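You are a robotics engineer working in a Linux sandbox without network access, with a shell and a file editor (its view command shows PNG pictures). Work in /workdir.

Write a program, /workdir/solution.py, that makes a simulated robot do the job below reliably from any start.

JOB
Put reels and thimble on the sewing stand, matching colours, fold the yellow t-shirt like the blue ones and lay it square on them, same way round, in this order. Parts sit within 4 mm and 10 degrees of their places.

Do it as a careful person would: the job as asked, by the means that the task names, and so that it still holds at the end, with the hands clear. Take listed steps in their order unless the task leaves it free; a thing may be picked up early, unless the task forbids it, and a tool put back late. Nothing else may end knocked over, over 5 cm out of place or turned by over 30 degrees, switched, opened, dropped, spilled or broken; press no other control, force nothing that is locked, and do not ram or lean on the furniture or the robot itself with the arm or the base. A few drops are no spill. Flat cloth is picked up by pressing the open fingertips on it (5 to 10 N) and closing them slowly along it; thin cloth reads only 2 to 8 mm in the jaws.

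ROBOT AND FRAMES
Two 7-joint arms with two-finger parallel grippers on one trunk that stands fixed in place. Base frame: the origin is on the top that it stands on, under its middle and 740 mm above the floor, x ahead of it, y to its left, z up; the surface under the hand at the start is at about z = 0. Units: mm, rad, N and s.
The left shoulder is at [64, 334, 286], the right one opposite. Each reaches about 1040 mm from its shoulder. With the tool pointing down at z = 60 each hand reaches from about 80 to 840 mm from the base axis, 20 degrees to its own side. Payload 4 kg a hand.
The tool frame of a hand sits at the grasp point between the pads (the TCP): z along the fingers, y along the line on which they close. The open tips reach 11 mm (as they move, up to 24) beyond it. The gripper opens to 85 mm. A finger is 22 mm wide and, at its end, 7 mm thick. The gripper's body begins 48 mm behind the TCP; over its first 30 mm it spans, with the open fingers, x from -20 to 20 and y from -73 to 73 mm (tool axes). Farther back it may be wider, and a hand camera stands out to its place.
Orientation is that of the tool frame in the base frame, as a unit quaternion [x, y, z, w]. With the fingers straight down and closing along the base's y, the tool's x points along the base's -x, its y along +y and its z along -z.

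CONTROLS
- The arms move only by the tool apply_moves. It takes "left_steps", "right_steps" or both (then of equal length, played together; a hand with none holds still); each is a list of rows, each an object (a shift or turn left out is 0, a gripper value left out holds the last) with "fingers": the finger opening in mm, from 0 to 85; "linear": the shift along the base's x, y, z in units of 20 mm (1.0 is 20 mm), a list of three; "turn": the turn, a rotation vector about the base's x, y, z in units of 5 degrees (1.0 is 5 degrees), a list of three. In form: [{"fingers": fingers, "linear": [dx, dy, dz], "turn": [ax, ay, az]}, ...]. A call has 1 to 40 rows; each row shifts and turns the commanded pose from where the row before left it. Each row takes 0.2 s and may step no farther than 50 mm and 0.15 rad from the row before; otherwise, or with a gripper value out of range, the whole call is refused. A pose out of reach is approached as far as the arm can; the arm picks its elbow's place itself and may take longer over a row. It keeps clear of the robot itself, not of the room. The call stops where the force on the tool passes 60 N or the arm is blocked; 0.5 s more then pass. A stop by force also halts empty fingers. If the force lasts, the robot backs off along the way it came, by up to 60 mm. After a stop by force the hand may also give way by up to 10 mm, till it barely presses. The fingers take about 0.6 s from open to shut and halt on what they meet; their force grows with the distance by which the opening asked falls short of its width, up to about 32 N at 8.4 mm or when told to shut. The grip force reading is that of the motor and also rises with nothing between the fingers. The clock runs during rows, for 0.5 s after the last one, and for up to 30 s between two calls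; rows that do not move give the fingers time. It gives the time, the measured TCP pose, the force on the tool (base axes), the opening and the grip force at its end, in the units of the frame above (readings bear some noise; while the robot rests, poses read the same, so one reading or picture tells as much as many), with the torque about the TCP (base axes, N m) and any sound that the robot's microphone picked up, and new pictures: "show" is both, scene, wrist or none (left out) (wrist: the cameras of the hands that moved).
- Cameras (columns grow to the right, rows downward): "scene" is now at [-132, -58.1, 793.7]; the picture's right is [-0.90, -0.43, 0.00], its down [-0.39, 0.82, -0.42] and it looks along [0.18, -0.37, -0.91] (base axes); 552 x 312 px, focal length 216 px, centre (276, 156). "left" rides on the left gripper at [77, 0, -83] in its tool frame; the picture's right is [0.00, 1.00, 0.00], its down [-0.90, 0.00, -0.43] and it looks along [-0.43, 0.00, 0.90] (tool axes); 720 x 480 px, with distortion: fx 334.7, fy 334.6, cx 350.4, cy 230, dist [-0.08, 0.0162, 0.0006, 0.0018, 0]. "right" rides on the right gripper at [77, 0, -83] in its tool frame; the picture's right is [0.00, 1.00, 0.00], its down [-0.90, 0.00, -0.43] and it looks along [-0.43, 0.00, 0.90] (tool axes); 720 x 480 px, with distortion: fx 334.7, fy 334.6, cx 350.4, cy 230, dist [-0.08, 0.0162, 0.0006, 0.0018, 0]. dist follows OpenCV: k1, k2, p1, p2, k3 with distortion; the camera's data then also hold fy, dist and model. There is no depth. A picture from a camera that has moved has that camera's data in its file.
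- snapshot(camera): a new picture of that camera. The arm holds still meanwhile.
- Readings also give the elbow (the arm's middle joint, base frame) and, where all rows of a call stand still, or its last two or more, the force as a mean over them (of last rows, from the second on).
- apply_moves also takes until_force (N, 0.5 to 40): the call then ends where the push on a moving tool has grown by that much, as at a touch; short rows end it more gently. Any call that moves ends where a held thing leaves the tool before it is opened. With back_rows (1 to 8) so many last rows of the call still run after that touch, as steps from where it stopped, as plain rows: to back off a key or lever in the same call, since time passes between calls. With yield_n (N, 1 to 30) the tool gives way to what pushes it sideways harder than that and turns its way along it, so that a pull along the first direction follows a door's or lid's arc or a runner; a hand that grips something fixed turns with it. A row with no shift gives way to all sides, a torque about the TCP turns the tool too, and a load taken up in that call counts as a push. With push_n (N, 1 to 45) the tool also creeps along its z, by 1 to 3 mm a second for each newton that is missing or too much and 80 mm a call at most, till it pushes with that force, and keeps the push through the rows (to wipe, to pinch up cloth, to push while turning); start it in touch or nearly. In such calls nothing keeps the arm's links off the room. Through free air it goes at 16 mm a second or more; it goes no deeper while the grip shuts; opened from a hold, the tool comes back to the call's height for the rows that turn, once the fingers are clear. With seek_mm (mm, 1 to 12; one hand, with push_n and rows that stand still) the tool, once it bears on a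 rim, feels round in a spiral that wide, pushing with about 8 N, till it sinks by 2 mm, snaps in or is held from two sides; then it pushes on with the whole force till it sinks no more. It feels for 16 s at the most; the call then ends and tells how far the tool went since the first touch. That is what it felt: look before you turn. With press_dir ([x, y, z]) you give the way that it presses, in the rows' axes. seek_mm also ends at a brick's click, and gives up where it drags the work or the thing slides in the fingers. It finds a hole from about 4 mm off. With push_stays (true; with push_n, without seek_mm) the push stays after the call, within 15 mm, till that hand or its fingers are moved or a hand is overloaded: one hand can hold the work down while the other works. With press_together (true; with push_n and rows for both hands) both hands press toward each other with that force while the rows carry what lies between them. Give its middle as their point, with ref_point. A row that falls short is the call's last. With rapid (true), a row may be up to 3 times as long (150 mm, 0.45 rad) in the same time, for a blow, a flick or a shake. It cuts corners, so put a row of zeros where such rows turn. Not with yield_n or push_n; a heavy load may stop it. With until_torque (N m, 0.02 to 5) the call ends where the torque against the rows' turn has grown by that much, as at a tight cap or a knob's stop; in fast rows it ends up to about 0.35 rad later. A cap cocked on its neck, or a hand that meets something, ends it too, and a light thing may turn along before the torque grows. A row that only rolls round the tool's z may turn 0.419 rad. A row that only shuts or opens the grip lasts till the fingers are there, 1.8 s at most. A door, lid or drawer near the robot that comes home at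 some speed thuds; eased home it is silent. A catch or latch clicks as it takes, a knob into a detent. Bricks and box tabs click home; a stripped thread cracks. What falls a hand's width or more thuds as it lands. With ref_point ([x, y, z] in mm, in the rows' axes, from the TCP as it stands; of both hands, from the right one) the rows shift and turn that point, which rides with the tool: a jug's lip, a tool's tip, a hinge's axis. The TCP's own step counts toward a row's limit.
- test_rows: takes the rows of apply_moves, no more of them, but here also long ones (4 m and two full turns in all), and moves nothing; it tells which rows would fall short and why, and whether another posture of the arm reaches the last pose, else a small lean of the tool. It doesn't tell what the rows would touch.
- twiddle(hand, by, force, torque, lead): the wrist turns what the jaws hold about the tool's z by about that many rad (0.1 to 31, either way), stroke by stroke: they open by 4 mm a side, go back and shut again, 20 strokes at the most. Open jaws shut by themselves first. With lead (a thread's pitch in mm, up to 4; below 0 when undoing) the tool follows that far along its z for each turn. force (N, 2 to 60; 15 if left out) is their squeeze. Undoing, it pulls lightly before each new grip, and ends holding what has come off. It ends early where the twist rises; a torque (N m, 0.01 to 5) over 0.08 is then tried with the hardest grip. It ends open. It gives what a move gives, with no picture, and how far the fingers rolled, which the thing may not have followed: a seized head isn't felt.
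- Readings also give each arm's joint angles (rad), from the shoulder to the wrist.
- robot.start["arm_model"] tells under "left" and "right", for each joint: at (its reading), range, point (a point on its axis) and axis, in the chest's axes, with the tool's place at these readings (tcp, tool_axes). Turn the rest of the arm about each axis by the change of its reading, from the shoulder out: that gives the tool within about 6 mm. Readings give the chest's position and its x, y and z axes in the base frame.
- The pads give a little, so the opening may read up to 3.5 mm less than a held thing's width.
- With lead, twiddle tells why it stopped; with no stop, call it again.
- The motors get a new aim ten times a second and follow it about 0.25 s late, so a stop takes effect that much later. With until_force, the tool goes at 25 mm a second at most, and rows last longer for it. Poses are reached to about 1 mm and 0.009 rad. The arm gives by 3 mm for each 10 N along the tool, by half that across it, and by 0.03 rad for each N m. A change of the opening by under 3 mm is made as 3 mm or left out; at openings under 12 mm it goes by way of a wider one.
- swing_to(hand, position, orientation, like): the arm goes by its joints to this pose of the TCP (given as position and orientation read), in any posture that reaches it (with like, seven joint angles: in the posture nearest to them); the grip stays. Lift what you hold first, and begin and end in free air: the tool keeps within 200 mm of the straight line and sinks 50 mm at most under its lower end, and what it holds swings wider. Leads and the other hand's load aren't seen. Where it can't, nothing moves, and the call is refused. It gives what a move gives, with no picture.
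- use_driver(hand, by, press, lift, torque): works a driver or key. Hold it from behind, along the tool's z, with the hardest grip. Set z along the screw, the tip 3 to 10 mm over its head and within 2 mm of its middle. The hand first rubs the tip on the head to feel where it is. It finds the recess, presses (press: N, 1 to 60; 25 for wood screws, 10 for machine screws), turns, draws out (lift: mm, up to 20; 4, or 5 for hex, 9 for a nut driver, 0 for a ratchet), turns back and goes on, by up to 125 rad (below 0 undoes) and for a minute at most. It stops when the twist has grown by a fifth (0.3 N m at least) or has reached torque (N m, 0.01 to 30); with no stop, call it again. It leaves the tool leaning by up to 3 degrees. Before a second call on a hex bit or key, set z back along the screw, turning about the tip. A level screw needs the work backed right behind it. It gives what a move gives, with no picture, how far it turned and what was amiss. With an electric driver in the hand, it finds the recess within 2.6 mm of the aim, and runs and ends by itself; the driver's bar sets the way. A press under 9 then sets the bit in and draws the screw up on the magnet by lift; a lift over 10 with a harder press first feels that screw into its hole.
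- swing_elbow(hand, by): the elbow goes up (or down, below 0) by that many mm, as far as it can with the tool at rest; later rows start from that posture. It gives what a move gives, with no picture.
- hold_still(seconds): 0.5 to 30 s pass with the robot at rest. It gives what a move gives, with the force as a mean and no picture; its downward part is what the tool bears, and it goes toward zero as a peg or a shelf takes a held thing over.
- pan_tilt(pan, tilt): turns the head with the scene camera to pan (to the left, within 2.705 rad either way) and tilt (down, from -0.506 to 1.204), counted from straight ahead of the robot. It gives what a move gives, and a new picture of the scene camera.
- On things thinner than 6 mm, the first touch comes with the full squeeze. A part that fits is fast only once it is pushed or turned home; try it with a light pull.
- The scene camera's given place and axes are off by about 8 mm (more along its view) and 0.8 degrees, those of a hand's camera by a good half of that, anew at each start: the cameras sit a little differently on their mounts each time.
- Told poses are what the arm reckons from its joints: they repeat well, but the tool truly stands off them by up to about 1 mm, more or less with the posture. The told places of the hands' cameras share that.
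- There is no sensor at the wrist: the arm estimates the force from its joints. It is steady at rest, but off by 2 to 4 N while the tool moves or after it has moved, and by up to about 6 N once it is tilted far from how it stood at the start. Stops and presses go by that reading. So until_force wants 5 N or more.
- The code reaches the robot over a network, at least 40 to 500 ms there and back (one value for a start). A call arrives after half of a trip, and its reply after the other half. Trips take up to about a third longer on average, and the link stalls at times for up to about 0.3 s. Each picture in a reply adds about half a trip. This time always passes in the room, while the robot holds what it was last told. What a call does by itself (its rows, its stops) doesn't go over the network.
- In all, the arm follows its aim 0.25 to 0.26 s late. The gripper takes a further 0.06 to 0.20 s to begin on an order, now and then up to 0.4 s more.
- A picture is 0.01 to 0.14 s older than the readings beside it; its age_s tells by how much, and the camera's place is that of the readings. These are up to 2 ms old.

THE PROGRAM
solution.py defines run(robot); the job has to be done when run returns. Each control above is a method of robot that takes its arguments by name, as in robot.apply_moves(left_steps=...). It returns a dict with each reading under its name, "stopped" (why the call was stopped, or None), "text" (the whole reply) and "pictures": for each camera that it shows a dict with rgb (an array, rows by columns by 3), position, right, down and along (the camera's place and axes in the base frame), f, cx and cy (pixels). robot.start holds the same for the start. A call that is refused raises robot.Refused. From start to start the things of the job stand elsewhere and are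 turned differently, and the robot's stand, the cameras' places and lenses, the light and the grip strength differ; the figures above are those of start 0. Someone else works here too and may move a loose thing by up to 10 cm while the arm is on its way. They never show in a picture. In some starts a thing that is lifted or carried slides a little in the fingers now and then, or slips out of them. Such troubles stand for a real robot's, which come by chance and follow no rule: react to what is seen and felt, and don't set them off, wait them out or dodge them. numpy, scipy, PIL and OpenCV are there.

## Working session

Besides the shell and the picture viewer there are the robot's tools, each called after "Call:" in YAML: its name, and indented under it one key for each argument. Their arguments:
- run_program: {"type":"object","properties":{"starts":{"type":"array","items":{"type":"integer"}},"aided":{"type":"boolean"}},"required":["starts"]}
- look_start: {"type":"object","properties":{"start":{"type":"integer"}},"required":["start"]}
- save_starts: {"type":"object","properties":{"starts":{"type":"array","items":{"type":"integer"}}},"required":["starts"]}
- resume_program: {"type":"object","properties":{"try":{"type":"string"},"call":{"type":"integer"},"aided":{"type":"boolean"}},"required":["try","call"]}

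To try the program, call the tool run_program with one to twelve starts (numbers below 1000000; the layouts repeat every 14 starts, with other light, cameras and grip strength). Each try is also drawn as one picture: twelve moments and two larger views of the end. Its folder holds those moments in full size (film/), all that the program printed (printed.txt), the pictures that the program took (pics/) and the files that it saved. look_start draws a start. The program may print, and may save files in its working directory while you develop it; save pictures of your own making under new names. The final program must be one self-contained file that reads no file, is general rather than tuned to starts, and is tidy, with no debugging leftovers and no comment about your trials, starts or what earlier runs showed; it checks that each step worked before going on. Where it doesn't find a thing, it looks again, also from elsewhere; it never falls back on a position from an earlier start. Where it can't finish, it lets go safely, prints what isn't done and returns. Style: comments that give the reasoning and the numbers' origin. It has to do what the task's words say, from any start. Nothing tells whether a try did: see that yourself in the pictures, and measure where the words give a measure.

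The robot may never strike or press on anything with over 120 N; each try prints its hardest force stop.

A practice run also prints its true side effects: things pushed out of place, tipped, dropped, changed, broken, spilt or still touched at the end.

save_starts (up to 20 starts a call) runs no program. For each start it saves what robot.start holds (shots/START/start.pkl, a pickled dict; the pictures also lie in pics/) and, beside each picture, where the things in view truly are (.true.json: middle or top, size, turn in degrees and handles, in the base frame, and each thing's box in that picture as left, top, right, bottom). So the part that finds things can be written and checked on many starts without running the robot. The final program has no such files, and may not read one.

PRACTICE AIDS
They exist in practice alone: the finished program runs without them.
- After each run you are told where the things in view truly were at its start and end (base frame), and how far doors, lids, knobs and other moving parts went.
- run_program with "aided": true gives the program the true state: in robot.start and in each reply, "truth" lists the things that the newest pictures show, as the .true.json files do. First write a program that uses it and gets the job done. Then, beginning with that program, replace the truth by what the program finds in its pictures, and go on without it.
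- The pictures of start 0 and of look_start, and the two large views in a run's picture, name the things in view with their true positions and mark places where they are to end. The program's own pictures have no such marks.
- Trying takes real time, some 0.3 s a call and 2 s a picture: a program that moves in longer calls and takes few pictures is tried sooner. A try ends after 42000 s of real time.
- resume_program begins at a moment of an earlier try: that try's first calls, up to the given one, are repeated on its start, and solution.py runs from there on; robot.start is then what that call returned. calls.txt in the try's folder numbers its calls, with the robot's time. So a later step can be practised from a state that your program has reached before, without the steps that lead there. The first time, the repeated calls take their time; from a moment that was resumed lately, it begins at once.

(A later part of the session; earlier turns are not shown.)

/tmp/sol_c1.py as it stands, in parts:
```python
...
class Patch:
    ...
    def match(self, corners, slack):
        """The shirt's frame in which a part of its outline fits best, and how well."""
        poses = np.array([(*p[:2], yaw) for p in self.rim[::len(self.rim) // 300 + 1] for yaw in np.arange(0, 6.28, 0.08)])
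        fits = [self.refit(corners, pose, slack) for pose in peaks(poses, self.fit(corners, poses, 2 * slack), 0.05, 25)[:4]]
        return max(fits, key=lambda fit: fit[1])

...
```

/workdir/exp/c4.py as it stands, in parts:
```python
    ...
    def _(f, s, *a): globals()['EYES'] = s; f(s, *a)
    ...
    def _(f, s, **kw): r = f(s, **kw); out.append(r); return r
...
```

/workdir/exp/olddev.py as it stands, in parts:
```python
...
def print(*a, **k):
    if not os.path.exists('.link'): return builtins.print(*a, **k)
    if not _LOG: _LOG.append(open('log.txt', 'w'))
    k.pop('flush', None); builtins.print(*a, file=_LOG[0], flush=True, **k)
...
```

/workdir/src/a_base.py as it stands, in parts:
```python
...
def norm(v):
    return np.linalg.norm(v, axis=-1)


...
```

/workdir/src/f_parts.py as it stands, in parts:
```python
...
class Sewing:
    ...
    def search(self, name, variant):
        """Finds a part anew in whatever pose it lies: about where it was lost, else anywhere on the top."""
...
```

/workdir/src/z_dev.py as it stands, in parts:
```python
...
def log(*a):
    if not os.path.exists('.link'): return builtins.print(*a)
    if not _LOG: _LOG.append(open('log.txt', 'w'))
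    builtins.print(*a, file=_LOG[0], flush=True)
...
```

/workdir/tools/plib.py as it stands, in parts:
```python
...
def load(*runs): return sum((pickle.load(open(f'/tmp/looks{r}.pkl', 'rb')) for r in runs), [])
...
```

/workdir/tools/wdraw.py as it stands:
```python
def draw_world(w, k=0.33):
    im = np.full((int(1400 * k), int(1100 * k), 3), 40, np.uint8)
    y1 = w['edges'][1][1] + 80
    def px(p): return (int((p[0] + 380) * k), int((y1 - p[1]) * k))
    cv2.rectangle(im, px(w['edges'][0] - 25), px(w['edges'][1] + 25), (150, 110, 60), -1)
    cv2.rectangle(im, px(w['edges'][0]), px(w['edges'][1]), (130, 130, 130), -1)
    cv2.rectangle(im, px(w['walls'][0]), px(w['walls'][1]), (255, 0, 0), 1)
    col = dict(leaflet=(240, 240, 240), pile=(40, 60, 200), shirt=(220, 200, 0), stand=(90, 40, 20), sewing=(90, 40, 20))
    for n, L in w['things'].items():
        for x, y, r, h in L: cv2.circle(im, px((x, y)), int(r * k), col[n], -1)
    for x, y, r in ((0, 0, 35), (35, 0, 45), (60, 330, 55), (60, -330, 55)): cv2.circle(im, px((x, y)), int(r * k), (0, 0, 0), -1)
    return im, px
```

```bash
cd /workdir && cat tools/trails.py; cat > /tmp/tr.py <<'E'
import json,glob,re,sys,numpy as np
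for run in sys.argv[1:]:
  for d in sorted(glob.glob(f'/workdir/runs/{run}_start*')):
    L=open(d+'/log.txt').read().split('\n'); out=[]
    for i,l in enumerate(L):
        if 'STAGE' in l: out.append('|'+l.split()[1][:2])
        if 'LENGTH' in l: out.append('='+l.split()[1])
        m=re.match(r'#\d+ pic (v\d+_(left|right)_trail)',l)
        if not m: continue
        j=json.load(open(d+'/'+m.group(1)+'.json')); o=m.group(2); h='left' if o=='right' else 'right'
        t=j['truth']['yellow t-shirt']; K=np.array(t['own_corners']+[t['neck']])
        p=np.array(j['st'][h+'_position'])-[0,0,17]
        q=None
        for l2 in L[i+1:i+12]:
            m2=re.search(r'pinch 12 .*'+o[0]+r':(\[[^]]*\])',l2)
            if m2: q=np.array(eval(m2.group(1)))*[1,1,0]; break
        def nm(p):
            if p is None: return '?'
            D=np.linalg.norm(K-p,axis=1); k=D.argmin(); return '0123N'[k]+(f'({D[k]:.0f})' if D[k]>25 else '')
        out.append(f'{h[0]}{nm(p)}>{nm(q)}')
    print(d.split('/')[-1],' '.join(out))
E
python3 /tmp/tr.py 020 022 | sed 's/ =/=/g' | cut -c1-900
```

```text
"""trails.py run starts... : the trailed shirt as the free hand sees it"""
import sys; A = sys.argv[1:]
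exec(open('/workdir/tools/ortho.py').read().split("if __name__")[0]); T = []
for s in A[1:]:
    for r in replay(f'/workdir/runs/{A[0]}_start{s}'):
        if r[2] != 'trail' or r[3]['st'][r[1] + '_grip_width'] < 60: continue
        v = getview(r); t = r[3]['truth']['yellow t-shirt']; hold = vec(*r[3]['st'][OTHER[r[1]] + '_position'])
        p, im = picture([v], hold + SIDE[r[1]] * 340 * Y, vec(170, 230), 2.2); im = im[::-1].copy()
        for k, c in zip('0123N', t['own_corners'] + [t['neck']]):
            u = p.cells(vec(*c)); text(im, k, (u[0] - 4, np.clip(len(im) - u[1] + 4, 25, len(im) - 2)), (255, 120, 255))
        T.append(text(im, f"{s} #{r[3]['call']} {r[1][0]}"))
grid(T[:int(os.environ.get('N', 60))], 10)
020_start0 |gr l0(84)>2(37) rN(280)>3(90) |sp l0(227)>? r2(35)>0=540 |fl |sp l1(219)>? r3>1=540 |fl=534 |ha |fi
020_start1 |gr l2(279)>? r3(66)>2 |sp l2>0 r0(222)>?=560 |fl=502 |ha |fi
020_start12 |gr l2(285)>? r0(90)>N(67) |sp l2(81)>0(26) r0(206)>?=532 |sp l2(30)>0 r0(221)>?=521 |sp l0(239)>? rN(42)>0(32)=494 |sp l2(255)>? r1(46)>3=507 |sp l3(216)>? r2>3=494 |ha |ha |fl |sp l1(231)>? r3>1=550 |fl=529 |ha |fi
020_start13 |gr l0(80)>2(50) rN(309)>N(32) |sp l0(222)>? r2(63)>0=534 |fl |sp l2(245)>? r3>1=549 |sp l1(234)>? rN(106)>1=510 |sp l1(246)>? r3>1=501 |sp l1(31)>N(26) r3(214)>?=496 |sp l1(225)>? r3>1=555 |fl=499 |ha |fi
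020_start15 |gr l2(310)>? r3(96)>2 |sp l2>0 r0(213)>?=510 |sp l2(215)>? r3>2=518 |ha |fi
020_start16 |gr l1(267)>2(33) r3(30)>1(44) |sp l1(34)>N(58) r3(224)>?=472 l1(220)>? r3(99)>1=506 |sp l1(222)>? r3>1=551 |fl=495 |ha |gr l2(368)>? rN(25)>3(37) |gr l0(261)>1(46) rN(57)>0(81) |sp l0(104)>N(60) r2(220)>3(45)=470 l1(218)>? rN(79)>0(59)=466 l0(81)>N(71) r2(233)>?=464 |sp l0(271)>? r2>0(35)=441 l0(83)>N(43) rN(224)>3(39)=466 l1(244)>? rN(82)>0(44)=521 |sp l0(222)>? r2>0=544 |sp l3(210)>? r2>0=554 |fl |sp l1(222)>? r3>1(39)=536 |sp l3(117)>1 r1(225)>?=531 |sp
020_start2 |gr l2(233)>? r3>2 |sp l2>3(28) r3(194)>?=487 |fl |sp l0(230)>? r2>0(42)=522 |fl |sp l2(241)>? r3>2=482 l2>0 r0(218)>?=555 |fl=525 |ha |fl=480 |ha |fi
020_start26 |gr l2(334)>2(56) r1(51)>N |sp lN(78)>0(32) r0(227)>3=461 l2(223)>? r0(34)>N(62)=490 |sp l2(28)>0 r0(219)>?=540 |fl=511 |ha |fi
020_start3 |gr l1(346)>2(48) r3(47)>2(29) |sp l2(87)>0 r0(239)>?=499 |sp l1(224)>? rN(31)>1(54)=513 |sp l0(226)>? r2>0=555 |fl |sp l2(259)>? r3>2(46)=479 l1(105)>N(32) rN(222)>2(89)=463 l0(230)>? rN(38)>1(50)=488 |sp l1(221)>? r3>1=510 |sp l1(233)>? rN(50)>1=513 |sp l1(215)>? r3>2(42)=494 |ha |fi
020_start6 |gr l2(329)>2 r3(97)>2 |sp l2>3 r0(234)>?=515 |ha |fi
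020_start8 |gr l3(90)>2 r2(357)>? |sp |gr l2(88)>0 r0(245)>1 |sp l2(215)>? r0>2(65)=522 |fl |sp l2(211)>? r3>2=522 |ha |sp l2(243)>? r3(117)>2=454 l2>0 r0(222)>? |gr lN(176)>2 r2(305)>2(61) |sp l0(250)>? r2>0(69)=472 l0(63)>3(54) r3(232)>?=461 l0(231)>? r2(105)>0=510 |sp l0(230)>? r2>0=557 |fl |sp l0(213)>? r3>1=534 |fl=530 |ha |fi
020_start9 |gr l0(271)>? rN>1 |sp l0(52)>N rN(263)>? |gr l1(263)>1(95) r2(52)>1(74) |sp l0(89)>N rN(223)>3(31)=454 l0(216)>? rN>0(31)=485 |sp l0(245)>? r2(25)>0(38)=474 l0(46)>2(52) r2(215)>?=492 |sp l0(222)>? rN(76)>0(44)=514 |sp l0(245)>? r2>0=543 |sp l0(229)>? r2>0=544 |fl |sp l2(234)>? r3>2=499 |ha |fi
022_start14 |gr l0(85)>2 r2(257)>N(65) |sp l0(224)>? r2>0(39)=515 |fl |sp l2(240)>? r3>2=509 |ha |sp l2(280)>? r3(121)>2=320 l2(167)>3 r3(260)>N(89)=471 l2(223)>? r3>1=541 |fl
022_start17 |gr l2(337)>2(41) r3(46)>2(36) |sp l2(81)>0 r0(236)>?=499 |fl=463 |ha |sp l2(243)>? r3(119)>2=445 l2>0 r3(220)>?=557 |fl=432 |ha
022_start174 |gr l2(298)>1(53) r3(103)>2 |sp l2>0 r0(223)>?=557 |fl=461 |ha |fi |pu
022_start18 |gr l2(319)>? r1(64)>N |sp lN>0 r1(227)>3(116)=423 lN(219)>? r1(103)>N(57)=453 lN(58)>0(39) r1(220)>?=471 |sp lN(227)>? r1(39)>N(71)=525 |sp lN(58)>0(30) r0(232)>3(62)=481 lN(254)>? r0(51)>N(57)=491
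022_start19 |pu |gr l2(255)>N(80) r3(33)>2 |sp l2>3 r0(218)>?=505 |fl |sp l3>2(43) r1(220)>?=489 |ha |gr l0(116)>2 r2(249)>N(80) |sp l0(222)>? r2>3=473 l3(34)>2 r1(248)>?
022_start21 |gr l0(322)>1(72) rN(27)>1 |sp l0>N(52) r3(225)>2(39)=414 l0(240)>? rN(55)>1=399 l0(37)>N(36) rN(227)>?=477 |sp l1(118)>N(53) rN(216)>0(73)=484 l1(223)>? rN(68)>1(99)=484 l1(97)>N(65) rN(233)>?=487
022_start25 |gr l0(77)>2(27) r2(255)>3(67) |sp l0(221)>? r2>0=557 |fl |sp l2(246)>? r3>2=488 |ha |fi |pu
022_start29 |gr l2(320)>? r3(62)>2(41) |sp l2(71)>0 r0(237)>?=496 |fl=415 |sp lN(244)>? r0>2=555 |fl=436 |sp lN(243)>? r0>2=534 |fl
022_start37 |gr l1(265)>? rN>1 |sp l1(29)>N r3(263)>3(38)=425 l0(212)>? rN(78)>1=420 l0(99)>2 rN(224)>?=476 |fl |sp l2(233)>? r3>1(31)=502 |fl=433 |ha |sp l0(226)>? r2(70)>0
022_start38 |pu |gr l1(293)>1(76) rN(32)>1(60) |sp l1(68)>3 r3(216)>?=498 |fl=442 |ha |gr l2(236)>1(42) r3(111)>2 |sp l2>0(26) r0(225)>?=516
022_start44 |gr l1(258)>? r3(31)>1(27) |sp l1(34)>3(59) r3(217)>?=499 |fl |sp l0(259)>? r2>0(30)=512 |fl |sp l2(216)>? r3>2=502 |ha |fi |pu
022_start50 |gr l3(55)>2(53) r2(354)>? |sp |gr lN(74)>1 r1(274)>0(59) |sp lN(234)>? r1(42)>N(54)=463 lN(71)>1 r1(216)>?=498 |sp l3>1 r1(216)>?=558
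```

```bash
cd /workdir && sed -i "s/        t=j\['truth'\]/        if j['st'][o+'_grip_width']<60: continue\n        t=j['truth']/" /tmp/tr.py && cp /tmp/tr.py tools/tr.py && python3 /tmp/tr.py 020 021 022 | sed 's/ =/=/g; s/_start/ /' | cut -c1-600; N=70 python3 tools/trails.py 022 18 21 37 50 14 17 29 44 174 25
```

```text
020 0 |gr l0(84)>2(37) |sp r2(35)>0=540 |fl |sp r3>1=540 |fl=534 |ha |fi
020 1 |gr r3(66)>2 |sp l2>0=560 |fl=502 |ha |fi
020 12 |gr r0(90)>N(67) |sp l2(81)>0(26)=532 |sp l2(30)>0=521 |sp rN(42)>0(32)=494 |sp r1(46)>3=507 |sp r2>3=494 |ha |ha |fl |sp r3>1=550 |fl=529 |ha |fi
020 13 |gr l0(80)>2(50) |sp r2(63)>0=534 |fl |sp r3>1=549 |sp rN(106)>1=510 |sp r3>1=501 |sp l1(31)>N(26)=496 |sp r3>1=555 |fl=499 |ha |fi
020 15 |gr r3(96)>2 |sp l2>0=510 |sp r3>2=518 |ha |fi
020 16 |gr r3(30)>1(44) |sp l1(34)>N(58)=472 r3(99)>1=506 |sp r3>1=551 |fl=495 |ha |gr rN(25)>3(37) |gr rN(57)>0(81) |sp l0(104)>N(60)=470 rN(79)>0(59)=466 l0(81)>N(71)=464 |sp r2>0(35)=441 l0(83)>N(43)=466 rN(82)>0(44)=521 |sp r2>0=544 |sp r2>0=554 |fl |sp r3>1(39)=536 |sp l3(117)>1=531 |sp
020 2 |gr r3>2 |sp l2>3(28)=487 |fl |sp r2>0(42)=522 |fl |sp r3>2=482 l2>0=555 |fl=525 |ha |fl=480 |ha |fi
020 26 |gr r1(51)>N |sp lN(78)>0(32)=461 r0(34)>N(62)=490 |sp l2(28)>0=540 |fl=511 |ha |fi
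020 3 |gr r3(47)>2(29) |sp l2(87)>0=499 |sp rN(31)>1(54)=513 |sp r2>0=555 |fl |sp r3>2(46)=479 l1(105)>N(32)=463 rN(38)>1(50)=488 |sp r3>1=510 |sp rN(50)>1=513 |sp r3>2(42)=494 |ha |fi
020 6 |gr r3(97)>2 |sp l2>3=515 |ha |fi
020 8 |gr l3(90)>2 |sp |gr l2(88)>0 |sp r0>2(65)=522 |fl |sp r3>2=522 |ha |sp r3(117)>2=454 l2>0 |gr lN(176)>2 |sp r2>0(69)=472 l0(63)>3(54)=461 r2(105)>0=510 |sp r2>0=557 |fl |sp r3>1=534 |fl=530 |ha |fi
020 9 |gr rN>1 |sp l0(52)>N |gr r2(52)>1(74) |sp l0(89)>N=454 rN>0(31)=485 |sp r2(25)>0(38)=474 l0(46)>2(52)=492 |sp rN(76)>0(44)=514 |sp r2>0=543 |sp r2>0=544 |fl |sp r3>2=499 |ha |fi
021 14 |gr l0(89)>2 |sp r2>0=560 |ha |fi |gr |gr rN(136)>1 |sp |gr rN(47)>3 |sp l3(31)>1=518 |ha |ha |gr lN(54)>1(76) |sp r1(111)>3(88)=414 l2(79)>0(73)=422 r0(123)>N(42)=454
021 17 |gr r3(48)>2(29) |sp l2(90)>0=477 r0>2=545 |ha |sp r3(53)>2=457 l2>3(29)=456 r3(30)>2=469 |sp r0(28)>2=543 |ha |sp r3(59)>2=467 l2>3=501 |sp r1>N(68)=510 |sp l3(66)>1
021 174 |gr r3(101)>2 |sp l2>0=558 |ha |sp r3(52)>2=488 |sp r0>2=555 |ha |sp r3(46)>2=491 |sp r0>2=553 |ha |sp r3(43)>2=487 |sp r0>2=557 |ha |sp r3(49)>2
021 18 |gr r1(74)>N |sp lN(73)>0=501 |sp r0(97)>N(60)=447 l2(107)>0(52)=500 |sp l2>0=525 |ha |sp r3(77)>2(28)=416 l2(29)>3=498 |sp r0(32)>2=541 |ha |sp r3>2=495 |sp r0(77)>2=512
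021 19 
021 21 |gr rN(26)>0(27) |sp l1(33)>N(79)=444 rN(43)>1=463 l1>3(45)=497 |ha |sp l2(25)>3=478 r3>2=467 l2(53)>3=469 |sp l1(55)>3=523 |ha |sp l2>?
021 25 |gr l0(86)>2 |sp r2>0=535 |ha |sp l0(28)>? |gr l3(58)>2(38) |sp r2(44)>0=452 l3>2=505 |sp r1(48)>3=510 |ha |sp r1(42)>3=427 l3>2=519 |sp r1(37)>3=513 |ha |sp l0>N(92)
021 29 |gr r3(72)>2 |sp l2>0=560 |ha |sp r3>2=433 l2(143)>3=434 r3>1(33)=504 |sp l2>3=516 |sp r0>2=540 |ha |sp r2>0=501 |sp lN(36)>0(52)=470 r0(120)>N=465 lN>0(25)=477 |sp
021 37 |gr rN>1(50) |sp l1(101)>N=432 rN(71)>1(41)=462 l1(102)>N(57)=446 |sp l1(46)>N(46)=505 |sp r3>1=550 |ha |sp r2(32)>3(64)=459 l0(71)>2=509 |ha |sp l0(48)>2=515 |sp rN(50)>0(38)=486 |sp
021 40 |gr r0(91)>N(34) |sp lN(69)>0=487 |sp l2>0(42)=538 |ha |sp r3(69)>2=444 l2(29)>3=492 |sp r1>N=484 lN>1=484 r1>3(70)=523 |sp lN>1(46)=495 |sp r1>N(30)=436 lN(80)>0=432 r1>N(48)=448 |sp r0(137)>?
021 44 |gr r3(30)>2 |sp l2>3(29)=460 r3>2=516 |sp r1>3=550 |ha |sp l0>2(49)=530 |sp r2>0=544 |ha |sp l0>N(65)=462 rN(64)>0=521 |sp r2>0=554 |ha |fi
021 50 |gr l3(55)>2(40) |sp |gr l3(99)>2 |sp r2>3=522 |sp r0>2=551 |ha |sp r3(46)>2=455 l2>3=530 |sp r0>2=557 |ha |sp r3>1(46)=462 l1(39)>3=461 r3>1(42)=518 |ha
022 14 |gr l0(85)>2 |sp r2>0(39)=515 |fl |sp r3>2=509 |ha |sp r3(121)>2=320 l2(167)>3=471 r3>1=541 |fl
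022 17 |gr r3(46)>2(36) |sp l2(81)>0=499 |fl=463 |ha |sp r3(119)>2=445 l2>0=557 |fl=432 |ha
022 174 |gr r3(103)>2 |sp l2>0=557 |fl=461 |ha |fi |pu
022 18 |gr r1(64)>N |sp lN>0=423 r1(103)>N(57)=453 lN(58)>0(39)=471 |sp r1(39)>N(71)=525 |sp lN(58)>0(30)=481 r0(51)>N(57)=491
022 19 |pu |gr r3(33)>2 |sp l2>3=505 |fl |sp l3>2(43)=489 |ha |gr l0(116)>2 |sp r2>3=473 l3(34)>2
022 21 |gr rN(27)>1 |sp l0>N(52)=414 rN(55)>1=399 l0(37)>N(36)=477 |sp l1(118)>N(53)=484 rN(68)>1(99)=484 l1(97)>N(65)=487
022 25 |gr l0(77)>2(27) |sp r2>0=557 |fl |sp r3>2=488 |ha |fi |pu
022 29 |gr r3(62)>2(41) |sp l2(71)>0=496 |fl=415 |sp r0>2=555 |fl=436 |sp r0>2=534 |fl
022 37 |gr rN>1 |sp l1(29)>N=425 rN(78)>1=420 l0(99)>2=476 |fl |sp r3>1(31)=502 |fl=433 |ha |sp r2(70)>0
022 38 |pu |gr rN(32)>1(60) |sp l1(68)>3=498 |fl=442 |ha |gr r3(111)>2 |sp l2>0(26)=516
022 44 |gr r3(31)>1(27) |sp l1(34)>3(59)=499 |fl |sp r2>0(30)=512 |fl |sp r3>2=502 |ha |fi |pu
022 50 |gr l3(55)>2(53) |sp |gr lN(74)>1 |sp r1(42)>N(54)=463 lN(71)>1=498 |sp l3>1=558
```

View /workdir/pics/m.png

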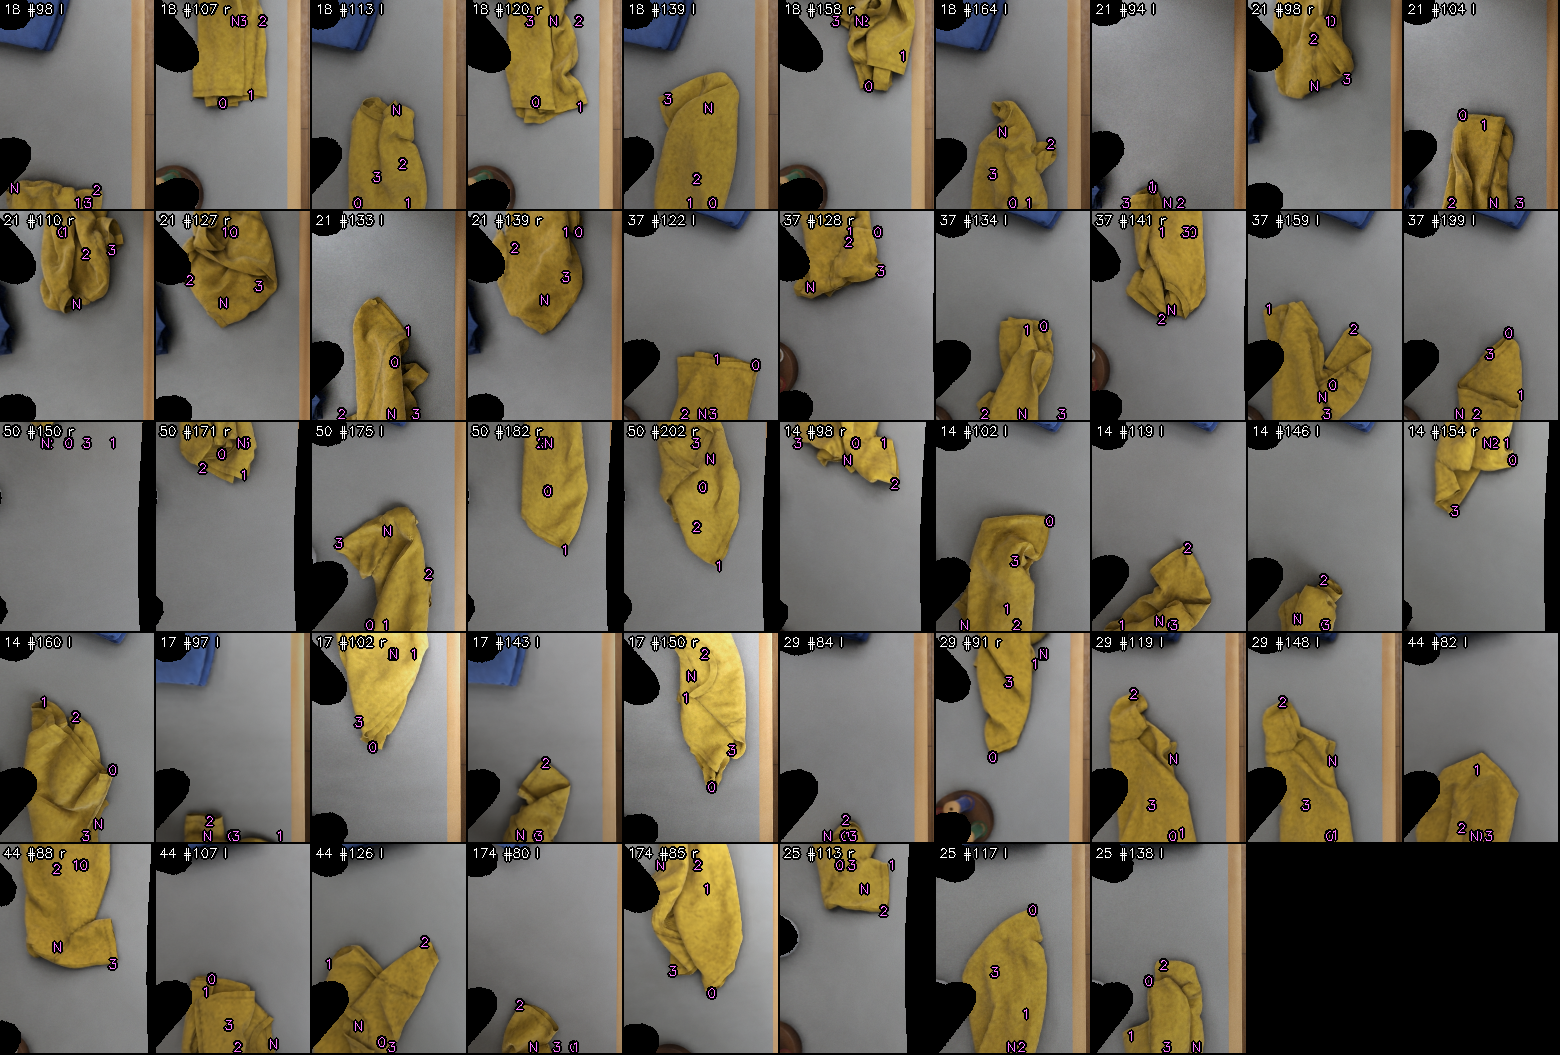

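```bash
cd /workdir && for s in 19 38 25; do echo == $s; grep -A34 "STAGE halve" runs/022_start$s/log.txt | cut -c1-330 | grep -v " pic " | sed -E 's/ F\[[^]]*\]//g' | head -26; done; grep "STAGE halve" runs/020_start*/log.txt | sed -E "s/.*start([0-9]+).*halve [0-9]+/\1/" | cut -c1-250 | sed -E "s/'end': \[[^]]*\]//" | head -20
```

```text
== 19
   STAGE halve 3000 {'lean': 0.0, 'open': 36, 'half': 80, 'slack': 2, 'mid': 33, 'last': 22, 'hem': 218, 'out': 205, 'least': 1.5}
   OPTION [342.5  -1.5  90. ] [20.1  5.7 10.3]
   OPTION [342.5  58.5 103.4] [21.9  5.8  8.4]
   OPTION [342.5 -46.5  76.6] [23.1  4.3  8.6]
   CHOSEN 36.1 [1.6 1.6] [342.5  -1.5   0. ]
#196 take 10 t528 +23.6 r15 l:[328,9,341] w32.9 q[0.9,0.3,0.0,1.5,-0.0,1.4,-2.1] r:[471,-242,151] w32.9 q[0.1,0.5,-0.2,1.7,0.1,1.0,0.8]  
#197 take 10 t531 +2.7 r2 l:[175,-26,217] w32.9 q[1.2,0.3,-0.0,1.9,-0.0,1.0,-2.9] r:[212,-325,214] w32.9 q[-0.2,0.2,-0.3,2.1,0.0,1.4,1.6]  
#198 pinch 11 t534 +3.1 r3 l:[176,-33,56] w32.9 q[1.0,0.5,-0.2,2.4,-0.2,-0.1,-2.6] r:[201,-301,52] w32.9 q[1.0,0.8,-0.1,2.4,0.6,0.8,-0.2]  
#199 pinch 12 t542 +7.8 r287 l:[176,-33,36] w4.8 q[0.9,0.6,-0.3,2.4,-0.3,-0.2,-2.5] r:[202,-301,36] w4.1 q[1.0,0.8,-0.1,2.4,0.7,0.7,-0.2]  
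#200 lay 14 t546 +4.1 r128 l:[218,72,268] w4.8 q[1.1,0.2,0.1,1.8,-0.0,1.4,-2.6] r:[230,-189,266] w3.7 q[0.1,0.3,-0.7,1.9,0.1,1.5,0.7]  
#201 lay 14 t548 +2.3 r67 l:[102,110,261] w4.4 q[1.1,0.2,0.1,1.9,-0.2,1.5,-2.7] r:[114,-153,260] w3.7 q[0.3,0.2,-0.8,2.0,-0.1,1.5,0.5]  ['right hand out of reach, approached as far as the arm can: row 9 (row 9: the arm would meet the other arm; short by 10.0 mm and 0.14 rad)']
#202 raise_elbow:swing_elbow 0 t549 +0.9 r27 r:[115,-153,260] w3.7 q[0.3,0.2,-0.8,2.0,-0.1,1.5,0.5]  ['right hand out of reach, approached as far as the arm can: row 1']
#203 lay 14 t553 +4.4 r130 l:[218,73,268] w4.4 q[1.1,0.2,0.2,1.8,-0.0,1.4,-2.6] r:[230,-192,267] w3.3 q[0.2,0.3,-0.6,1.9,0.1,1.5,0.8]  
#204 lay 14 t556 +2.3 r75 l:[103,111,260] w4.4 q[1.2,0.2,0.2,1.9,-0.2,1.5,-2.7] r:[115,-155,260] w3.3 q[0.3,0.2,-0.7,2.0,-0.1,1.5,0.5]  ['right hand out of reach, approached as far as the arm can: row 9 (row 9: the arm would meet the other arm; short by 10.0 mm and 0.14 rad)']
   TROUBLE the right hand did not get where it should
#205 put_down 1 t557 +1.2 r36 r:[115,-155,260] w30.3 q[0.3,0.2,-0.7,2.0,-0.1,1.5,0.5]  
#206 unjam 2 t561 +3.9 r49 r:[126,-119,313] w30.3 q[0.0,0.9,-1.8,1.8,0.3,1.7,-0.5]  ['right hand out of reach, approached as far as the arm can: row 2 (row 2: the arm would meet the other arm; short by 22.0 mm and 0.0 rad)']
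#207 swing_to REFUSED it found no way there; nothing moved
#208 unjam 2 t562 +0.8 r8 r:[126,-120,313] w30.3 q[0.0,0.9,-1.8,1.8,0.3,1.7,-0.5]  ['right hand out of reach, approached as far as the arm can: row 1 (row 1: the arm would meet the other arm; short by 43.0 mm and 0.0 rad)']
#209 unjam:swing_to 0 t568 +6.3 r65 r:[508,-375,380] w30.3 q[-0.1,0.3,-0.0,1.2,0.0,1.6,-0.0]  
#210 unjam 2 t569 +1.1 r13 l:[112,62,331] w4.4 q[1.2,0.2,0.1,1.6,-0.3,1.7,-2.7]  
#211 unjam:swing_to 0 t578 +8.6 r70 l:[508,375,380] w4.1 q[-0.1,0.3,0.0,1.2,-0.0,1.6,0.0]  
#212 persist 15 t581 +3.9 r38 l:[237,122,70] w4.1 q[0.7,0.4,-0.1,2.4,0.1,0.4,-1.0] r:[238,-116,300] w30.3 q[0.6,0.2,-0.3,1.7,0.0,1.6,-0.9]  
#213 let_go 1 t582 +0.9 r13 l:[238,123,70] w30.0 q[0.7,0.4,-0.1,2.4,0.1,0.4,-1.0] r:[238,-116,300] w30.3 q[0.6,0.2,-0.3,1.7,0.0,1.6,-0.9]  
#214 let_go 3 t584 +1.2 r12 l:[238,123,150] w30.0 q[0.7,0.2,-0.2,2.3,0.1,0.7,-0.9] r:[249,-103,376] w30.3 q[0.6,0.2,-0.3,1.4,0.0,1.8,-0.9]  
#215 overlook 7 t586 +2.0 r9 l:[319,143,380] w85.1 q[0.5,0.2,-0.1,1.4,0.0,1.8,-0.7] r:[320,-137,381] w85.1 q[0.4,0.2,-0.2,1.4,0.0,1.8,-0.7]  
== 38
   STAGE halve 3345 {'lean': 0.0, 'open': 36, 'half': 80, 'slack': 2, 'mid': 33, 'last': 22, 'hem': 218, 'out': 205, 'least': 1.5}
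   OPTION [352.5  -1.5  90. ] [15.9  3.8 16.9]
   OPTION [337.5  58.5 103.4] [22.   3.  11.6]
   OPTION [337.5 -61.5  76.6] [22.1  2.8 11.7]
   OPTION [322.5 118.5 116.7] [31.5  2.6  2.4]
   OPTION [ 322.5 -106.5   63.3] [31.8  4.   0.8]
   CHOSEN 36.6 [1.6 1.6] [352.5  -1.5   0. ]
#235 take 10 t858 +30.7 r20 l:[347,112,342] w32.8 q[0.7,0.2,0.0,1.5,0.0,1.6,-1.9] r:[496,-115,153] w33.6 q[0.4,0.7,-0.2,1.5,0.1,1.2,0.7]  
#236 take 10 t862 +3.8 r3 l:[232,80,217] w32.8 q[0.9,0.2,-0.0,1.9,0.0,1.1,-2.7] r:[280,-212,217] w33.6 q[0.2,0.3,-0.4,2.0,0.1,1.3,1.1]  
#237 pinch 5 t864 +2.2 r2 l:[233,63,57] w32.8 q[1.0,0.5,0.0,2.3,0.0,0.4,-2.7] r:[272,-194,56] w33.6 q[0.5,0.5,-0.3,2.4,0.6,0.4,0.4]  
#238 pinch 12 t873 +9.6 r287 l:[234,63,34] w2.8 q[1.0,0.6,0.0,2.3,-0.0,0.3,-2.7] r:[273,-194,36] w3.2 q[0.6,0.5,-0.2,2.4,0.7,0.3,0.3]  
#239 lay 10 t877 +3.3 r100 l:[181,96,269] w2.8 q[1.1,0.2,-0.0,1.8,0.0,1.5,-2.8] r:[201,-152,268] w3.2 q[0.3,0.3,-0.6,1.8,-0.0,1.6,0.6]  
#240 lay 10 t878 +1.8 r28 l:[107,113,262] w2.8 q[1.1,0.2,0.0,1.9,-0.2,1.5,-2.8] r:[122,-138,261] w3.2 q[0.4,0.3,-0.6,1.9,-0.1,1.5,0.5]  ['right hand out of reach, approached as far as the arm can: row 4 (row 4: the arm would meet the other arm; short by 9.0 mm and 0.14 rad)']
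#241 raise_elbow:swing_elbow 0 t881 +2.3 r25 r:[122,-138,261] w3.2 q[0.8,0.2,-0.1,2.0,-0.2,1.5,0.6]  ['right hand out of reach, approached as far as the arm can: row 1']
#242 lay 12 t884 +3.7 r43 l:[211,90,272] w2.8 q[1.2,0.2,0.1,1.8,0.1,1.4,-2.8] r:[236,-158,271] w3.2 q[0.7,0.2,-0.0,1.8,-0.0,1.5,0.9]  
#243 lay 11 t890 +6.1 r69 l:[107,112,261] w2.8 q[1.1,0.2,0.0,1.9,-0.2,1.5,-2.8] r:[118,-137,262] w3.2 q[0.1,1.0,-1.8,1.9,0.4,1.6,-0.7]  ['right hand out of reach, approached as far as the arm can: row 5 (row 5: the arm would meet the other arm; short by 4.0 mm and 0.052 rad)']
   TROUBLE the right hand did not get where it should
#244 put_down 1 t892 +1.6 r14 r:[118,-137,262] w30.0 q[0.1,1.0,-1.8,1.9,0.4,1.6,-0.7]  
#245 unjam 2 t893 +1.3 r9 l:[108,112,262] w2.8 q[1.1,0.2,0.0,1.9,-0.2,1.5,-2.8]  ['left hand out of reach, approached as far as the arm can: row 1 (row 1: the arm would meet the other arm; short by 42.0 mm and 0.0 rad)']
#246 swing_to REFUSED it found no way there; nothing moved
#247 unjam 2 t895 +1.7 r9 l:[108,112,262] w2.8 q[1.1,0.2,0.0,1.9,-0.2,1.5,-2.8]  ['left hand out of reach, approached as far as the arm can: row 1 (row 1: the arm would meet the other arm; short by 43.0 mm and 0.0 rad)']
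#248 swing_to REFUSED it found no way there; nothing moved
#249 unjam 2 t897 +1.8 r9 l:[108,112,262] w2.8 q[1.1,0.2,0.0,1.9,-0.2,1.5,-2.8]  ['left hand out of reach, approached as far as the arm can: row 1 (row 1: the arm would meet the other arm; short by 43.0 mm and 0.0 rad)']
#250 swing_to REFUSED it found no way there; nothing moved
#251 unjam 2 t899 +1.7 r9 r:[118,-137,262] w30.0 q[0.1,1.0,-1.8,1.9,0.4,1.6,-0.7]  ['right hand out of reach, approached as far as the arm can: row 1 (row 1: the arm would meet the other arm; short by 43.0 mm and 0.0 rad)']
#252 unjam:swing_to 0 t905 +6.1 r42 r:[509,-375,379] w30.0 q[-0.1,0.3,-0.0,1.2,0.0,1.6,0.0]  
== 25
   STAGE halve 3169 {'lean': 0.0, 'open': 36, 'half': 80, 'slack': 2, 'mid': 33, 'last': 22, 'hem': 218, 'out': 205, 'least': 1.5}
   OPTION [ 357.5 -347.5   90. ] [16.8  2.4  7.3]
   OPTION [ 357.5 -287.5  103.4] [22.6  2.1  1.9]
   OPTION [ 342.5 -422.5   76.6] [23.4  2.8  0.4]
   CHOSEN 26.5 [-1.6 -1.6] [ 357.5 -347.5    0. ]
#153 raise_elbow:swing_elbow 0 t412 +13.9 r9 r:[556,-264,133] w84.8 q[-0.0,0.9,-0.3,1.1,0.2,1.6,-0.2]  ['right hand out of reach, approached as far as the arm can: row 1']
#154 take 10 t416 +3.4 r3 l:[384,68,317] w32.9 q[0.8,0.3,0.2,1.5,-0.1,1.4,0.7] r:[418,-331,164] w33.1 q[-0.1,0.4,-0.0,1.9,-0.0,1.0,-1.1]  
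#155 take 9 t419 +3.3 r5 l:[210,-138,217] w32.9 q[1.3,0.5,0.0,1.5,-0.0,1.2,0.3] r:[214,-441,214] w33.1 q[-0.4,0.2,0.2,2.1,-0.0,1.3,-0.9]  
#156 pinch 5 t422 +2.6 r2 l:[209,-153,57] w32.9 q[1.3,0.8,0.0,1.6,-0.0,0.8,0.4] r:[207,-432,56] w33.1 q[-0.9,0.5,0.1,2.4,-0.5,0.6,-0.1]  
#157 pinch 12 t430 +7.9 r193 l:[208,-154,34] w4.0 q[1.3,0.8,0.0,1.6,-0.0,0.7,0.3] r:[207,-432,36] w4.3 q[-1.0,0.6,0.1,2.4,-0.5,0.5,-0.0]  
#158 lay 14 t434 +4.1 r103 l:[55,-206,259] w4.3 q[1.6,0.3,0.0,1.8,0.0,0.6,-0.1] r:[54,-490,257] w4.3 q[-1.0,0.2,0.7,2.0,-0.1,1.6,0.2]  
   SHIRT [[105, -489, 32], [108, -211, 45], [76, -174, 112], [59, -531, 118]] [116, -329, 35] 0.13 253.0
#160 lay 15 t439 +4.9 r136 l:[356,-213,39] w4.0 q[1.1,1.0,0.0,1.1,-0.0,1.0,0.5] r:[357,-483,40] w4.3 q[-0.2,0.6,0.3,2.2,-0.5,0.4,-0.6]  
   SHIRT [[170, -496, 7], [177, -213, 2], [280, -160, 7], [256, -576, 11]] [158, -342, 6] 0.52 37.0
#162 let_go 1 t440 +1.5 r34 l:[356,-213,39] w30.0 q[1.1,1.0,0.0,1.1,-0.0,1.0,0.5] r:[357,-483,40] w30.4 q[-0.2,0.6,0.3,2.2,-0.5,0.4,-0.6]  
#163 let_go 3 t442 +1.4 r13 l:[356,-212,120] w30.0 q[1.1,0.9,0.0,1.1,-0.0,1.2,0.5] r:[358,-483,120] w30.4 q[-0.1,0.4,0.5,2.2,-0.3,0.7,-0.8]  
#164 overlook 13 t446 +4.2 r4 l:[339,-207,381] w85.2 q[1.2,0.8,0.3,0.4,-0.3,1.9,-1.0] r:[340,-487,380] w84.8 q[-0.3,0.2,0.3,1.4,-0.0,1.8,0.6]  
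   SHIRT [[170, -496, 6], [177, -213, 2], [279, -160, 7], [256, -576, 10]] [158, -342, 5] 0.52 36.0
   COLLAR [ 157.7 -341.9   87.1] 1.21 0.046; [ 160.9 -439.4   97.5] 0.92 -0.001; [ 162.1 -325.7   85.6] 0.76 0.035; [ 368.1 -339.5  271.3] 0.67 0.000; [ 210.1 -533.6  135.4] 0.64 0.005; [ 364.5 -386.9  263.8] 0.58 0.003;
   HALVED 211 0.022 3.2 [ 157.7 -341.9   87.1]
#165 look_from 13 t452 +6.2 r5 l:[216,38,366] w85.2 q[1.7,0.3,0.7,1.5,-0.0,1.7,-2.6]  
   PILE [110.8  89.4  93.1] 0.62
   STAGE finish 3707 {'lean': 0.0, 'open': 36, 'half': 80, 'slack': 2, 'mid': 33, 'last': 22, 'hem': 218, 'out': 205, 'least': 1.5}
   CHOSEN 6.6 [ 1.6 -1.6] [ 278.4 -265.3   -1.6] [217.2 175.3  -1.5]
#166 take 10 t460 +7.5 r5 l:[329,-8,338] w36.4 q[1.4,0.4,0.6,1.3,-0.1,1.6,-1.7] r:[306,-456,348] w36.0 q[-0.1,0.2,0.4,1.6,-0.1,1.8,-0.6]  
#167 raise_elbow:swing_elbow 0 t461 +1.5 r1 l:[328,-8,338] w36.4 q[1.3,0.4,0.4,1.3,0.0,1.6,-1.8]  ['left hand out of reach, approached as far as the arm can: row 1']
runs/020_start0/log.txt:   STAGE halve
runs/020_start1/log.txt:   STAGE halve
runs/020_start12/log.txt:   STAGE halve
runs/020_start12/log.txt:   STAGE halve
runs/020_start12/log.txt:   STAGE halve
runs/020_start13/log.txt:   STAGE halve
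runs/020_start15/log.txt:   STAGE halve
runs/020_start16/log.txt:   STAGE halve
runs/020_start2/log.txt:   STAGE halve
runs/020_start2/log.txt:   STAGE halve
runs/020_start26/log.txt:   STAGE halve
runs/020_start3/log.txt:   STAGE halve
runs/020_start6/log.txt:   STAGE halve
runs/020_start8/log.txt:   STAGE halve
runs/020_start8/log.txt:   STAGE halve
runs/020_start9/log.txt:   STAGE halve
```

```bash
cd /workdir && cat tools/lib.py; cat /tmp/dry2.sh; cat tools/dryc.py; cat tools/fake.py
```

```text
import glob, sys
for _f in sorted(glob.glob('/workdir/src/[a-z]_*.py')): exec(compile(open(_f).read(), _f, 'exec'))
def load(f):
    """picture saved by Spy -> View, json"""
    f = f.rsplit('.', 1)[0]; j = json.load(open(f + '.json')); pic = dict(j['cam'], rgb=cv2.imread(f + '.png')[..., ::-1].copy())
    return View(pic), j
def tool(st, h): return vec(*st[h + '_position']), Rot.from_quat(st[h + '_orientation']).as_matrix()
def grid(T, cols, out='/workdir/pics/m.png'):
    H = max(t.shape[0] for t in T); W = max(t.shape[1] for t in T)
    T = [np.pad(np.uint8(np.clip(t, 0, 255)), ((0, H - t.shape[0] + 2), (0, W - t.shape[1] + 2), (0, 0))) for t in T]
    while len(T) % cols: T.append(T[0] * 0)
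    cv2.imwrite(out, np.vstack([np.hstack(T[i:i + cols]) for i in range(0, len(T), cols)])[..., ::-1])
def text(im, s, p=(3, 13), c=(255, 255, 255)):
    p = tuple(int(a) for a in p); cv2.putText(im, s, p, 0, 0.42, (0, 0, 0), 3); cv2.putText(im, s, p, 0, 0.42, c, 1); return im
cd /workdir; a=("$@"); n=$(( (${#a[@]} + 1) / 2 ))
(LOG=1 python3 tools/dryc.py "${a[@]:0:n}" > /tmp/d1.txt 2>&1; cp pics/m.png /tmp/d1.png) & 
(sed 's#^grid(T, \(.*\))$#grid(T, 5, "/tmp/d2.png")#' tools/dryc.py > /tmp/dryc2.py; LOG=1 python3 /tmp/dryc2.py "${a[@]:n}" > /tmp/d2.txt 2>&1); wait
cat /tmp/d1.txt /tmp/d2.txt | python3 -c "
import sys,re
for l in sys.stdin:
    m = re.match(r'(\d+:\d)', l)
    if m: print('\n'+m.group(1), end=' ')
    if 'CHOSEN' in l: print('C'+l.split('CHOSEN')[1].strip(), end=' ')
    if 'SITE' in l: print('S'+l.split(']',1)[1].split('0.    0. ]')[0].replace('  ',' ').strip(), end=' ')
    m = re.match(r'\s+((grab|spread|flatten|out|halve|finish|TROUBLE)[^;]*);', l)
    if m: print('|', m.group(1), end=' ')
    if 'Error' in l: print(l)
"
"""dry run of the cloth moves with a made-up shirt"""
exec(open('/workdir/tools/lib.py').read()); exec(open('/workdir/tools/fake.py').read()); exec(open('/workdir/tools/wdraw.py').read())
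W = pickle.load(open('/workdir/tools/worlds.pkl', 'rb')); T = []
if not os.environ.get('LOG'): log = lambda *a: None
PRM.update(eval(os.environ.get('PRM', '{}')))
class P2:
    def __init__(s, views, middle, kind, *a): s.points = END[0] + ring(3)
    def depth(s, p): return p[:, 0] * 0 + 40
    def inner(s, d): return s.points
    def span(s, pose, x): return [-7], [-205]
    def flaws(s, *a): return {'a': 0}
    rim = np.zeros((3, 3))
    middle = np.zeros(3)
Patch = P2; END = [0]
FULL = np.vstack([mirrored((52, 11), (150, -39), (245, -99), (205, -165)), [(160, -171, 0), (155, -209, 0), (-155, -209, 0), (-160, -171, 0)]])
for arg in sys.argv[1:]:
    s, v = map(int, arg.split(':')); w = W[s]; f = Fake(s); t0 = time.time()
    rp = f.reply; f.reply = lambda text='': dict(rp(text), pictures={} if os.environ.get('LOG') == '2' else {h: None for h in HANDS})
    sc = Scene.__new__(Scene); b = sc.body = Body(f); sc.eyes = Eyes.__new__(Eyes); sc.eyes.view = lambda *a: None
    sc.table = tb = Table.__new__(Table); tb.edges, tb.walls, tb.middle = w['edges'], w['walls'], at(w['edges'].mean(0))
    b.room.low, b.room.high = tb.walls; b.room.things = dict(w['things']); f.room = b.room
    b.room.things['stand'] = [(*w['things']['stand'][0][:2], 72, 90)]
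    sc.survey(); f.t = 0; f.bad = []
    if os.environ.get('LOG'):
        cl = b.call
        def call(c, **k):
            r = cl(c, **k); who = [x.name for x in traceback.extract_stack() if x.name not in ('call', 'play', 'move', 'shift', 'grip', 'travel', 'raise_elbow')][-1]
            print(c[:5], who, len(k.get('left_steps', k.get('right_steps', []))), round(f.t), *[f'{np.int_(b.position(h)).tolist()} {np.round(b.joints(h), 1).tolist()}'.replace(', ', ',') for h in HANDS], r['text'][6:].replace('\n', ' ')); return r
        b.call = call
    sc.cloth = {'shirt': np.mean(w['things']['shirt'], 0)}; F = Folding(sc)
    F.note_pile(w['pile'].copy()); heap = F.roughly('shirt'); im, px = draw_world(dict(w, things=b.room.things))
    def poly(P, c): cv2.polylines(im, [np.int32([px(p) for p in P])], True, c)
    LAY = []; lay = F.pair.lay; F.pair.lay = lambda r, L: (LAY.append(L), lay(r, L))
    tr = F.trail
    def trail(hand, length): END[0] = F.lane - SIDE[hand] * (20 if length < 400 else 220) * Y; return tr(hand, length)
    F.trail = trail
    def stretch():
        b.move(F.pair.keys([F.aloft(252 if not LAY else 208)])); return 500
    F.stretch = stretch
    def stage(n):
        print(' ', n, round(f.t), *f.bad, end=';'); f.bad = []
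    print(arg, end='')
    try:
        sc.look_at(at(placed((0, -103, 0), F.pile), 42), 0, 400, aims=(.2, .2)); F.find_pile = lambda *a: F.note_pile(F.pile + at(F.spots['pile'] - placed((0, -FOLD_LENGTH / 2, 0), F.pile))); F.prepare(); stage('out'); sc.overlook(heap); poly([F.lane + 230 * Y, F.lane - 230 * Y], (0, 0, 0)); END[0] = heap
        h = F.grab(P2(0, 0, 0)); stage('grab'); F.spread(h); stage('spread')
        L = LAY[-1]; u = unit(at(L[-1] - L[0])); sd = (1, -1)[v % 2]; vv = np.cross(UP, u) * sd; m = at(L[-1]); cut = 0.8 * (L[-2][2] - 25)
        poly([m + 255 * vv, m - 255 * vv, m - 110 * vv - (280 - cut) * u, m + 90 * vv - (220 - cut) * u], (255, 255, 0))
        neck = m + 95 * vv - (205 - cut) * u; pose = vec(*neck[:2], bearing(-0.79 * u + 0.61 * vv) - np.pi / 2); p = P2(0, 0, 0); p.middle = m - 120 * u
        p.cuff = lambda pose, out, free: placed((np.clip(out, -243, 243) * .98, -76, 0), pose); n = len(LAY)
        sc.overlook(F.spots['shirt']); F.flatten(p, pose, 1 if np.sin(pose[2]) > 0 else -1); stage('flatten'); poly(placed(FULL, pose), (0, 255, 255))
        L = LAY[-1]; u = unit(at(L[-1] - L[0])); pose = vec(*(at(L[-1]) - (330 - 0.8 * (L[-2][2] - 25)) * u)[:2], bearing(u) - np.pi / 2); poly(placed(SKIRT, pose), (0, 128, 255))
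        sc.overlook(F.spots['shirt']); F.halve(pose, np.array([(-138, 0, 0), (138, 0, 0)], float)); stage('halve')
        L = LAY[-1]; u = unit(at(L[0] - L[-1])); pose = vec(*(at(L[-1]) + 201 * u)[:2], bearing(u) - np.pi / 2); poly(placed(FULL, pose), (255, 0, 255))
        sc.overlook(F.spots['shirt']); F.neat(); F.finish(p, pose); stage('finish'); F.neat(); F.push(F.home, YELLOW); stage('out'); L = LAY[-1]
        for h, c in zip(HANDS, ((255, 0, 0), (0, 255, 0))): cv2.circle(im, px(ends(L[-1], h)), 4, c, -1)
    except Trouble as e: stage('TROUBLE ' + str(e))
    print(' cpu', round(time.time() - t0)); T.append(text(im[:, 60:], arg))
grid(T, 5 if len(T) != 12 else 4)
"""Offline kinematic stand-in for the robot (min-norm IK with clamping); exec after the src files."""
class Fake:
    class Refused(Exception): pass
    def __init__(s, start, verbose=True):
        s.start = pickle.load(open(f'/workdir/shots/{start}/start.pkl', 'rb')); s.verbose = verbose
        th = {}
        for c in ('scene', 'left', 'right'):
            for t in json.load(open(f'/workdir/shots/{start}/pics/000_{c}.true.json'))['things']: th[(t['name'], t['centre'][2])] = t
        s.start['truth'] = list(th.values())
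        s.arm = {h: Arm(h, s.start['arm_model'][h], vec(*s.start['chest position'])) for h in HANDS}
        s.q = {h: vec(*s.start[h + '_joint angles']) for h in HANDS}; s.w = {h: 85. for h in HANDS}; s.t = 0; s.bad = []; s.room = None
    def reply(s, text=''):
        r = dict(stopped=None, text='time_s' + text, time_s=s.t, pictures={})
        for h in HANDS:
            p, R, _ = s.arm[h].pose(s.q[h])
            r.update({h + '_position': p.tolist(), h + '_orientation': Rot.from_matrix(R).as_quat().tolist(), h + '_joint angles': s.q[h].tolist(),
                      h + '_grip_width': max(s.w[h], 3.), h + '_ft_force': [0, 0, 0]})
        return r
    def track(s, h, p, R):
        a = s.arm[h]; q = s.q[h].copy(); P = np.vstack([np.zeros(7), 1e-5 * np.eye(7)])
        for _ in range(12):
            t, M, _b = a.poses(q + P)
            e = np.hstack([(p - t) / 1000, Rot.from_matrix(R @ M.transpose(0, 2, 1)).as_rotvec() * 0.5])
            if norm(e[0]) < 1e-4: break
            J = -(e[1:] - e[0]).T / 1e-5
            d = J.T @ np.linalg.solve(J @ J.T + 1e-4 * np.eye(6), e[0])
            lock = (q + d > a.limits[:, 1]) & (q >= a.limits[:, 1]) | (q + d < a.limits[:, 0]) & (q <= a.limits[:, 0])
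            J[:, lock] = 0; d = J.T @ np.linalg.solve(J @ J.T + 1e-4 * np.eye(6), e[0])
            q = np.clip(q + np.clip(d, -.3, .3), *a.limits.T)
        dq = np.abs(q - s.q[h]).max(); s.q[h] = q
        return norm(e[0, :3]) * 1000, norm(e[0, 3:]) * 2, dq
    def apply_moves(s, left_steps=None, right_steps=None, **kw):
        rows = {h: r for h, r in zip(HANDS, (left_steps, right_steps)) if r}
        cmd = {h: s.arm[h].pose(s.q[h])[:2] for h in rows}; text = ''; gap = 1e9; wgap = 1e9; jump = 0
        for i in range(len(next(iter(rows.values())))):
            dt = 0.2
            for h, r in rows.items():
                d = vec(*r[i].get('linear', (0, 0, 0))) * 20; w = np.radians(vec(*r[i].get('turn', (0, 0, 0))) * 5); k = 3 if kw.get('rapid') else 1
                assert norm(d) <= 50 * k and norm(w) <= .15 * k and len(r) <= 40
                s.w[h] = r[i].get('fingers', s.w[h])
                cmd[h] = cmd[h][0] + d, Rot.from_rotvec(w).as_matrix() @ cmd[h][1]
                ep, er, dq = s.track(h, *cmd[h]); dt = max(dt, dq / 0.8); jump = max(jump, dq)
                if (ep > 3 or er > .03) and 'SHORT' not in text: text += f'\nSHORT {h} row {i} {ep:.0f}mm {er:.2f}rad q={np.round(s.q[h], 2).tolist()}'
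            s.t += dt
            B = [s.arm[h].pose(s.q[h])[2] for h in HANDS]; rad = s.arm['left'].radius
            G = norm(B[0][:, None] - B[1]) - rad[:, None] - rad
            if G.min() < gap: gap = G.min(); gw = '%d/%d' % np.unravel_index(G.argmin(), G.shape)
            for h, b in zip(HANDS, B) if s.room else ():
                G = (np.minimum(s.room.gap(b), b[:, 2]) - rad)[1:-2]
                if G.min() < wgap: wgap = G.min(); ww = f'{h[0]}{G.argmin() + 1}@' + ','.join(str(int(a)) for a in b[G.argmin() + 1])
        if gap < 0: text += f'\nARMS {gap:.0f} {gw}'
        if wgap < 0: text += f'\nROOM {wgap:.0f} {ww}'
        if jump > .6: text += f'\nJUMP {jump:.1f}'
        if text: s.bad.append(text.replace('\n', ' '))
        s.t += .6; r = s.reply(text)
        if 'until_force' in kw: r['stopped'] = 'the force on the tool changed by as much as was asked'
        return r
    def hold_still(s, **k): return s.reply()
    def pan_tilt(s, **k): return s.reply()
    def snapshot(s, **k): return dict(stopped=None, text='taken', pictures={})
    def swing_elbow(s, hand, by):
        p, R, _ = s.arm[hand].pose(s.q[hand]); s.q[hand] = s.arm[hand].elbow_up(p, R); s.track(hand, p, R); s.t += 1.5; return s.reply()
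    def swing_to(s, hand, position, orientation, like):
        s.q[hand] = vec(*like); s.track(hand, vec(*position), Rot.from_quat(orientation).as_matrix()); s.t += 5; return s.reply()
```

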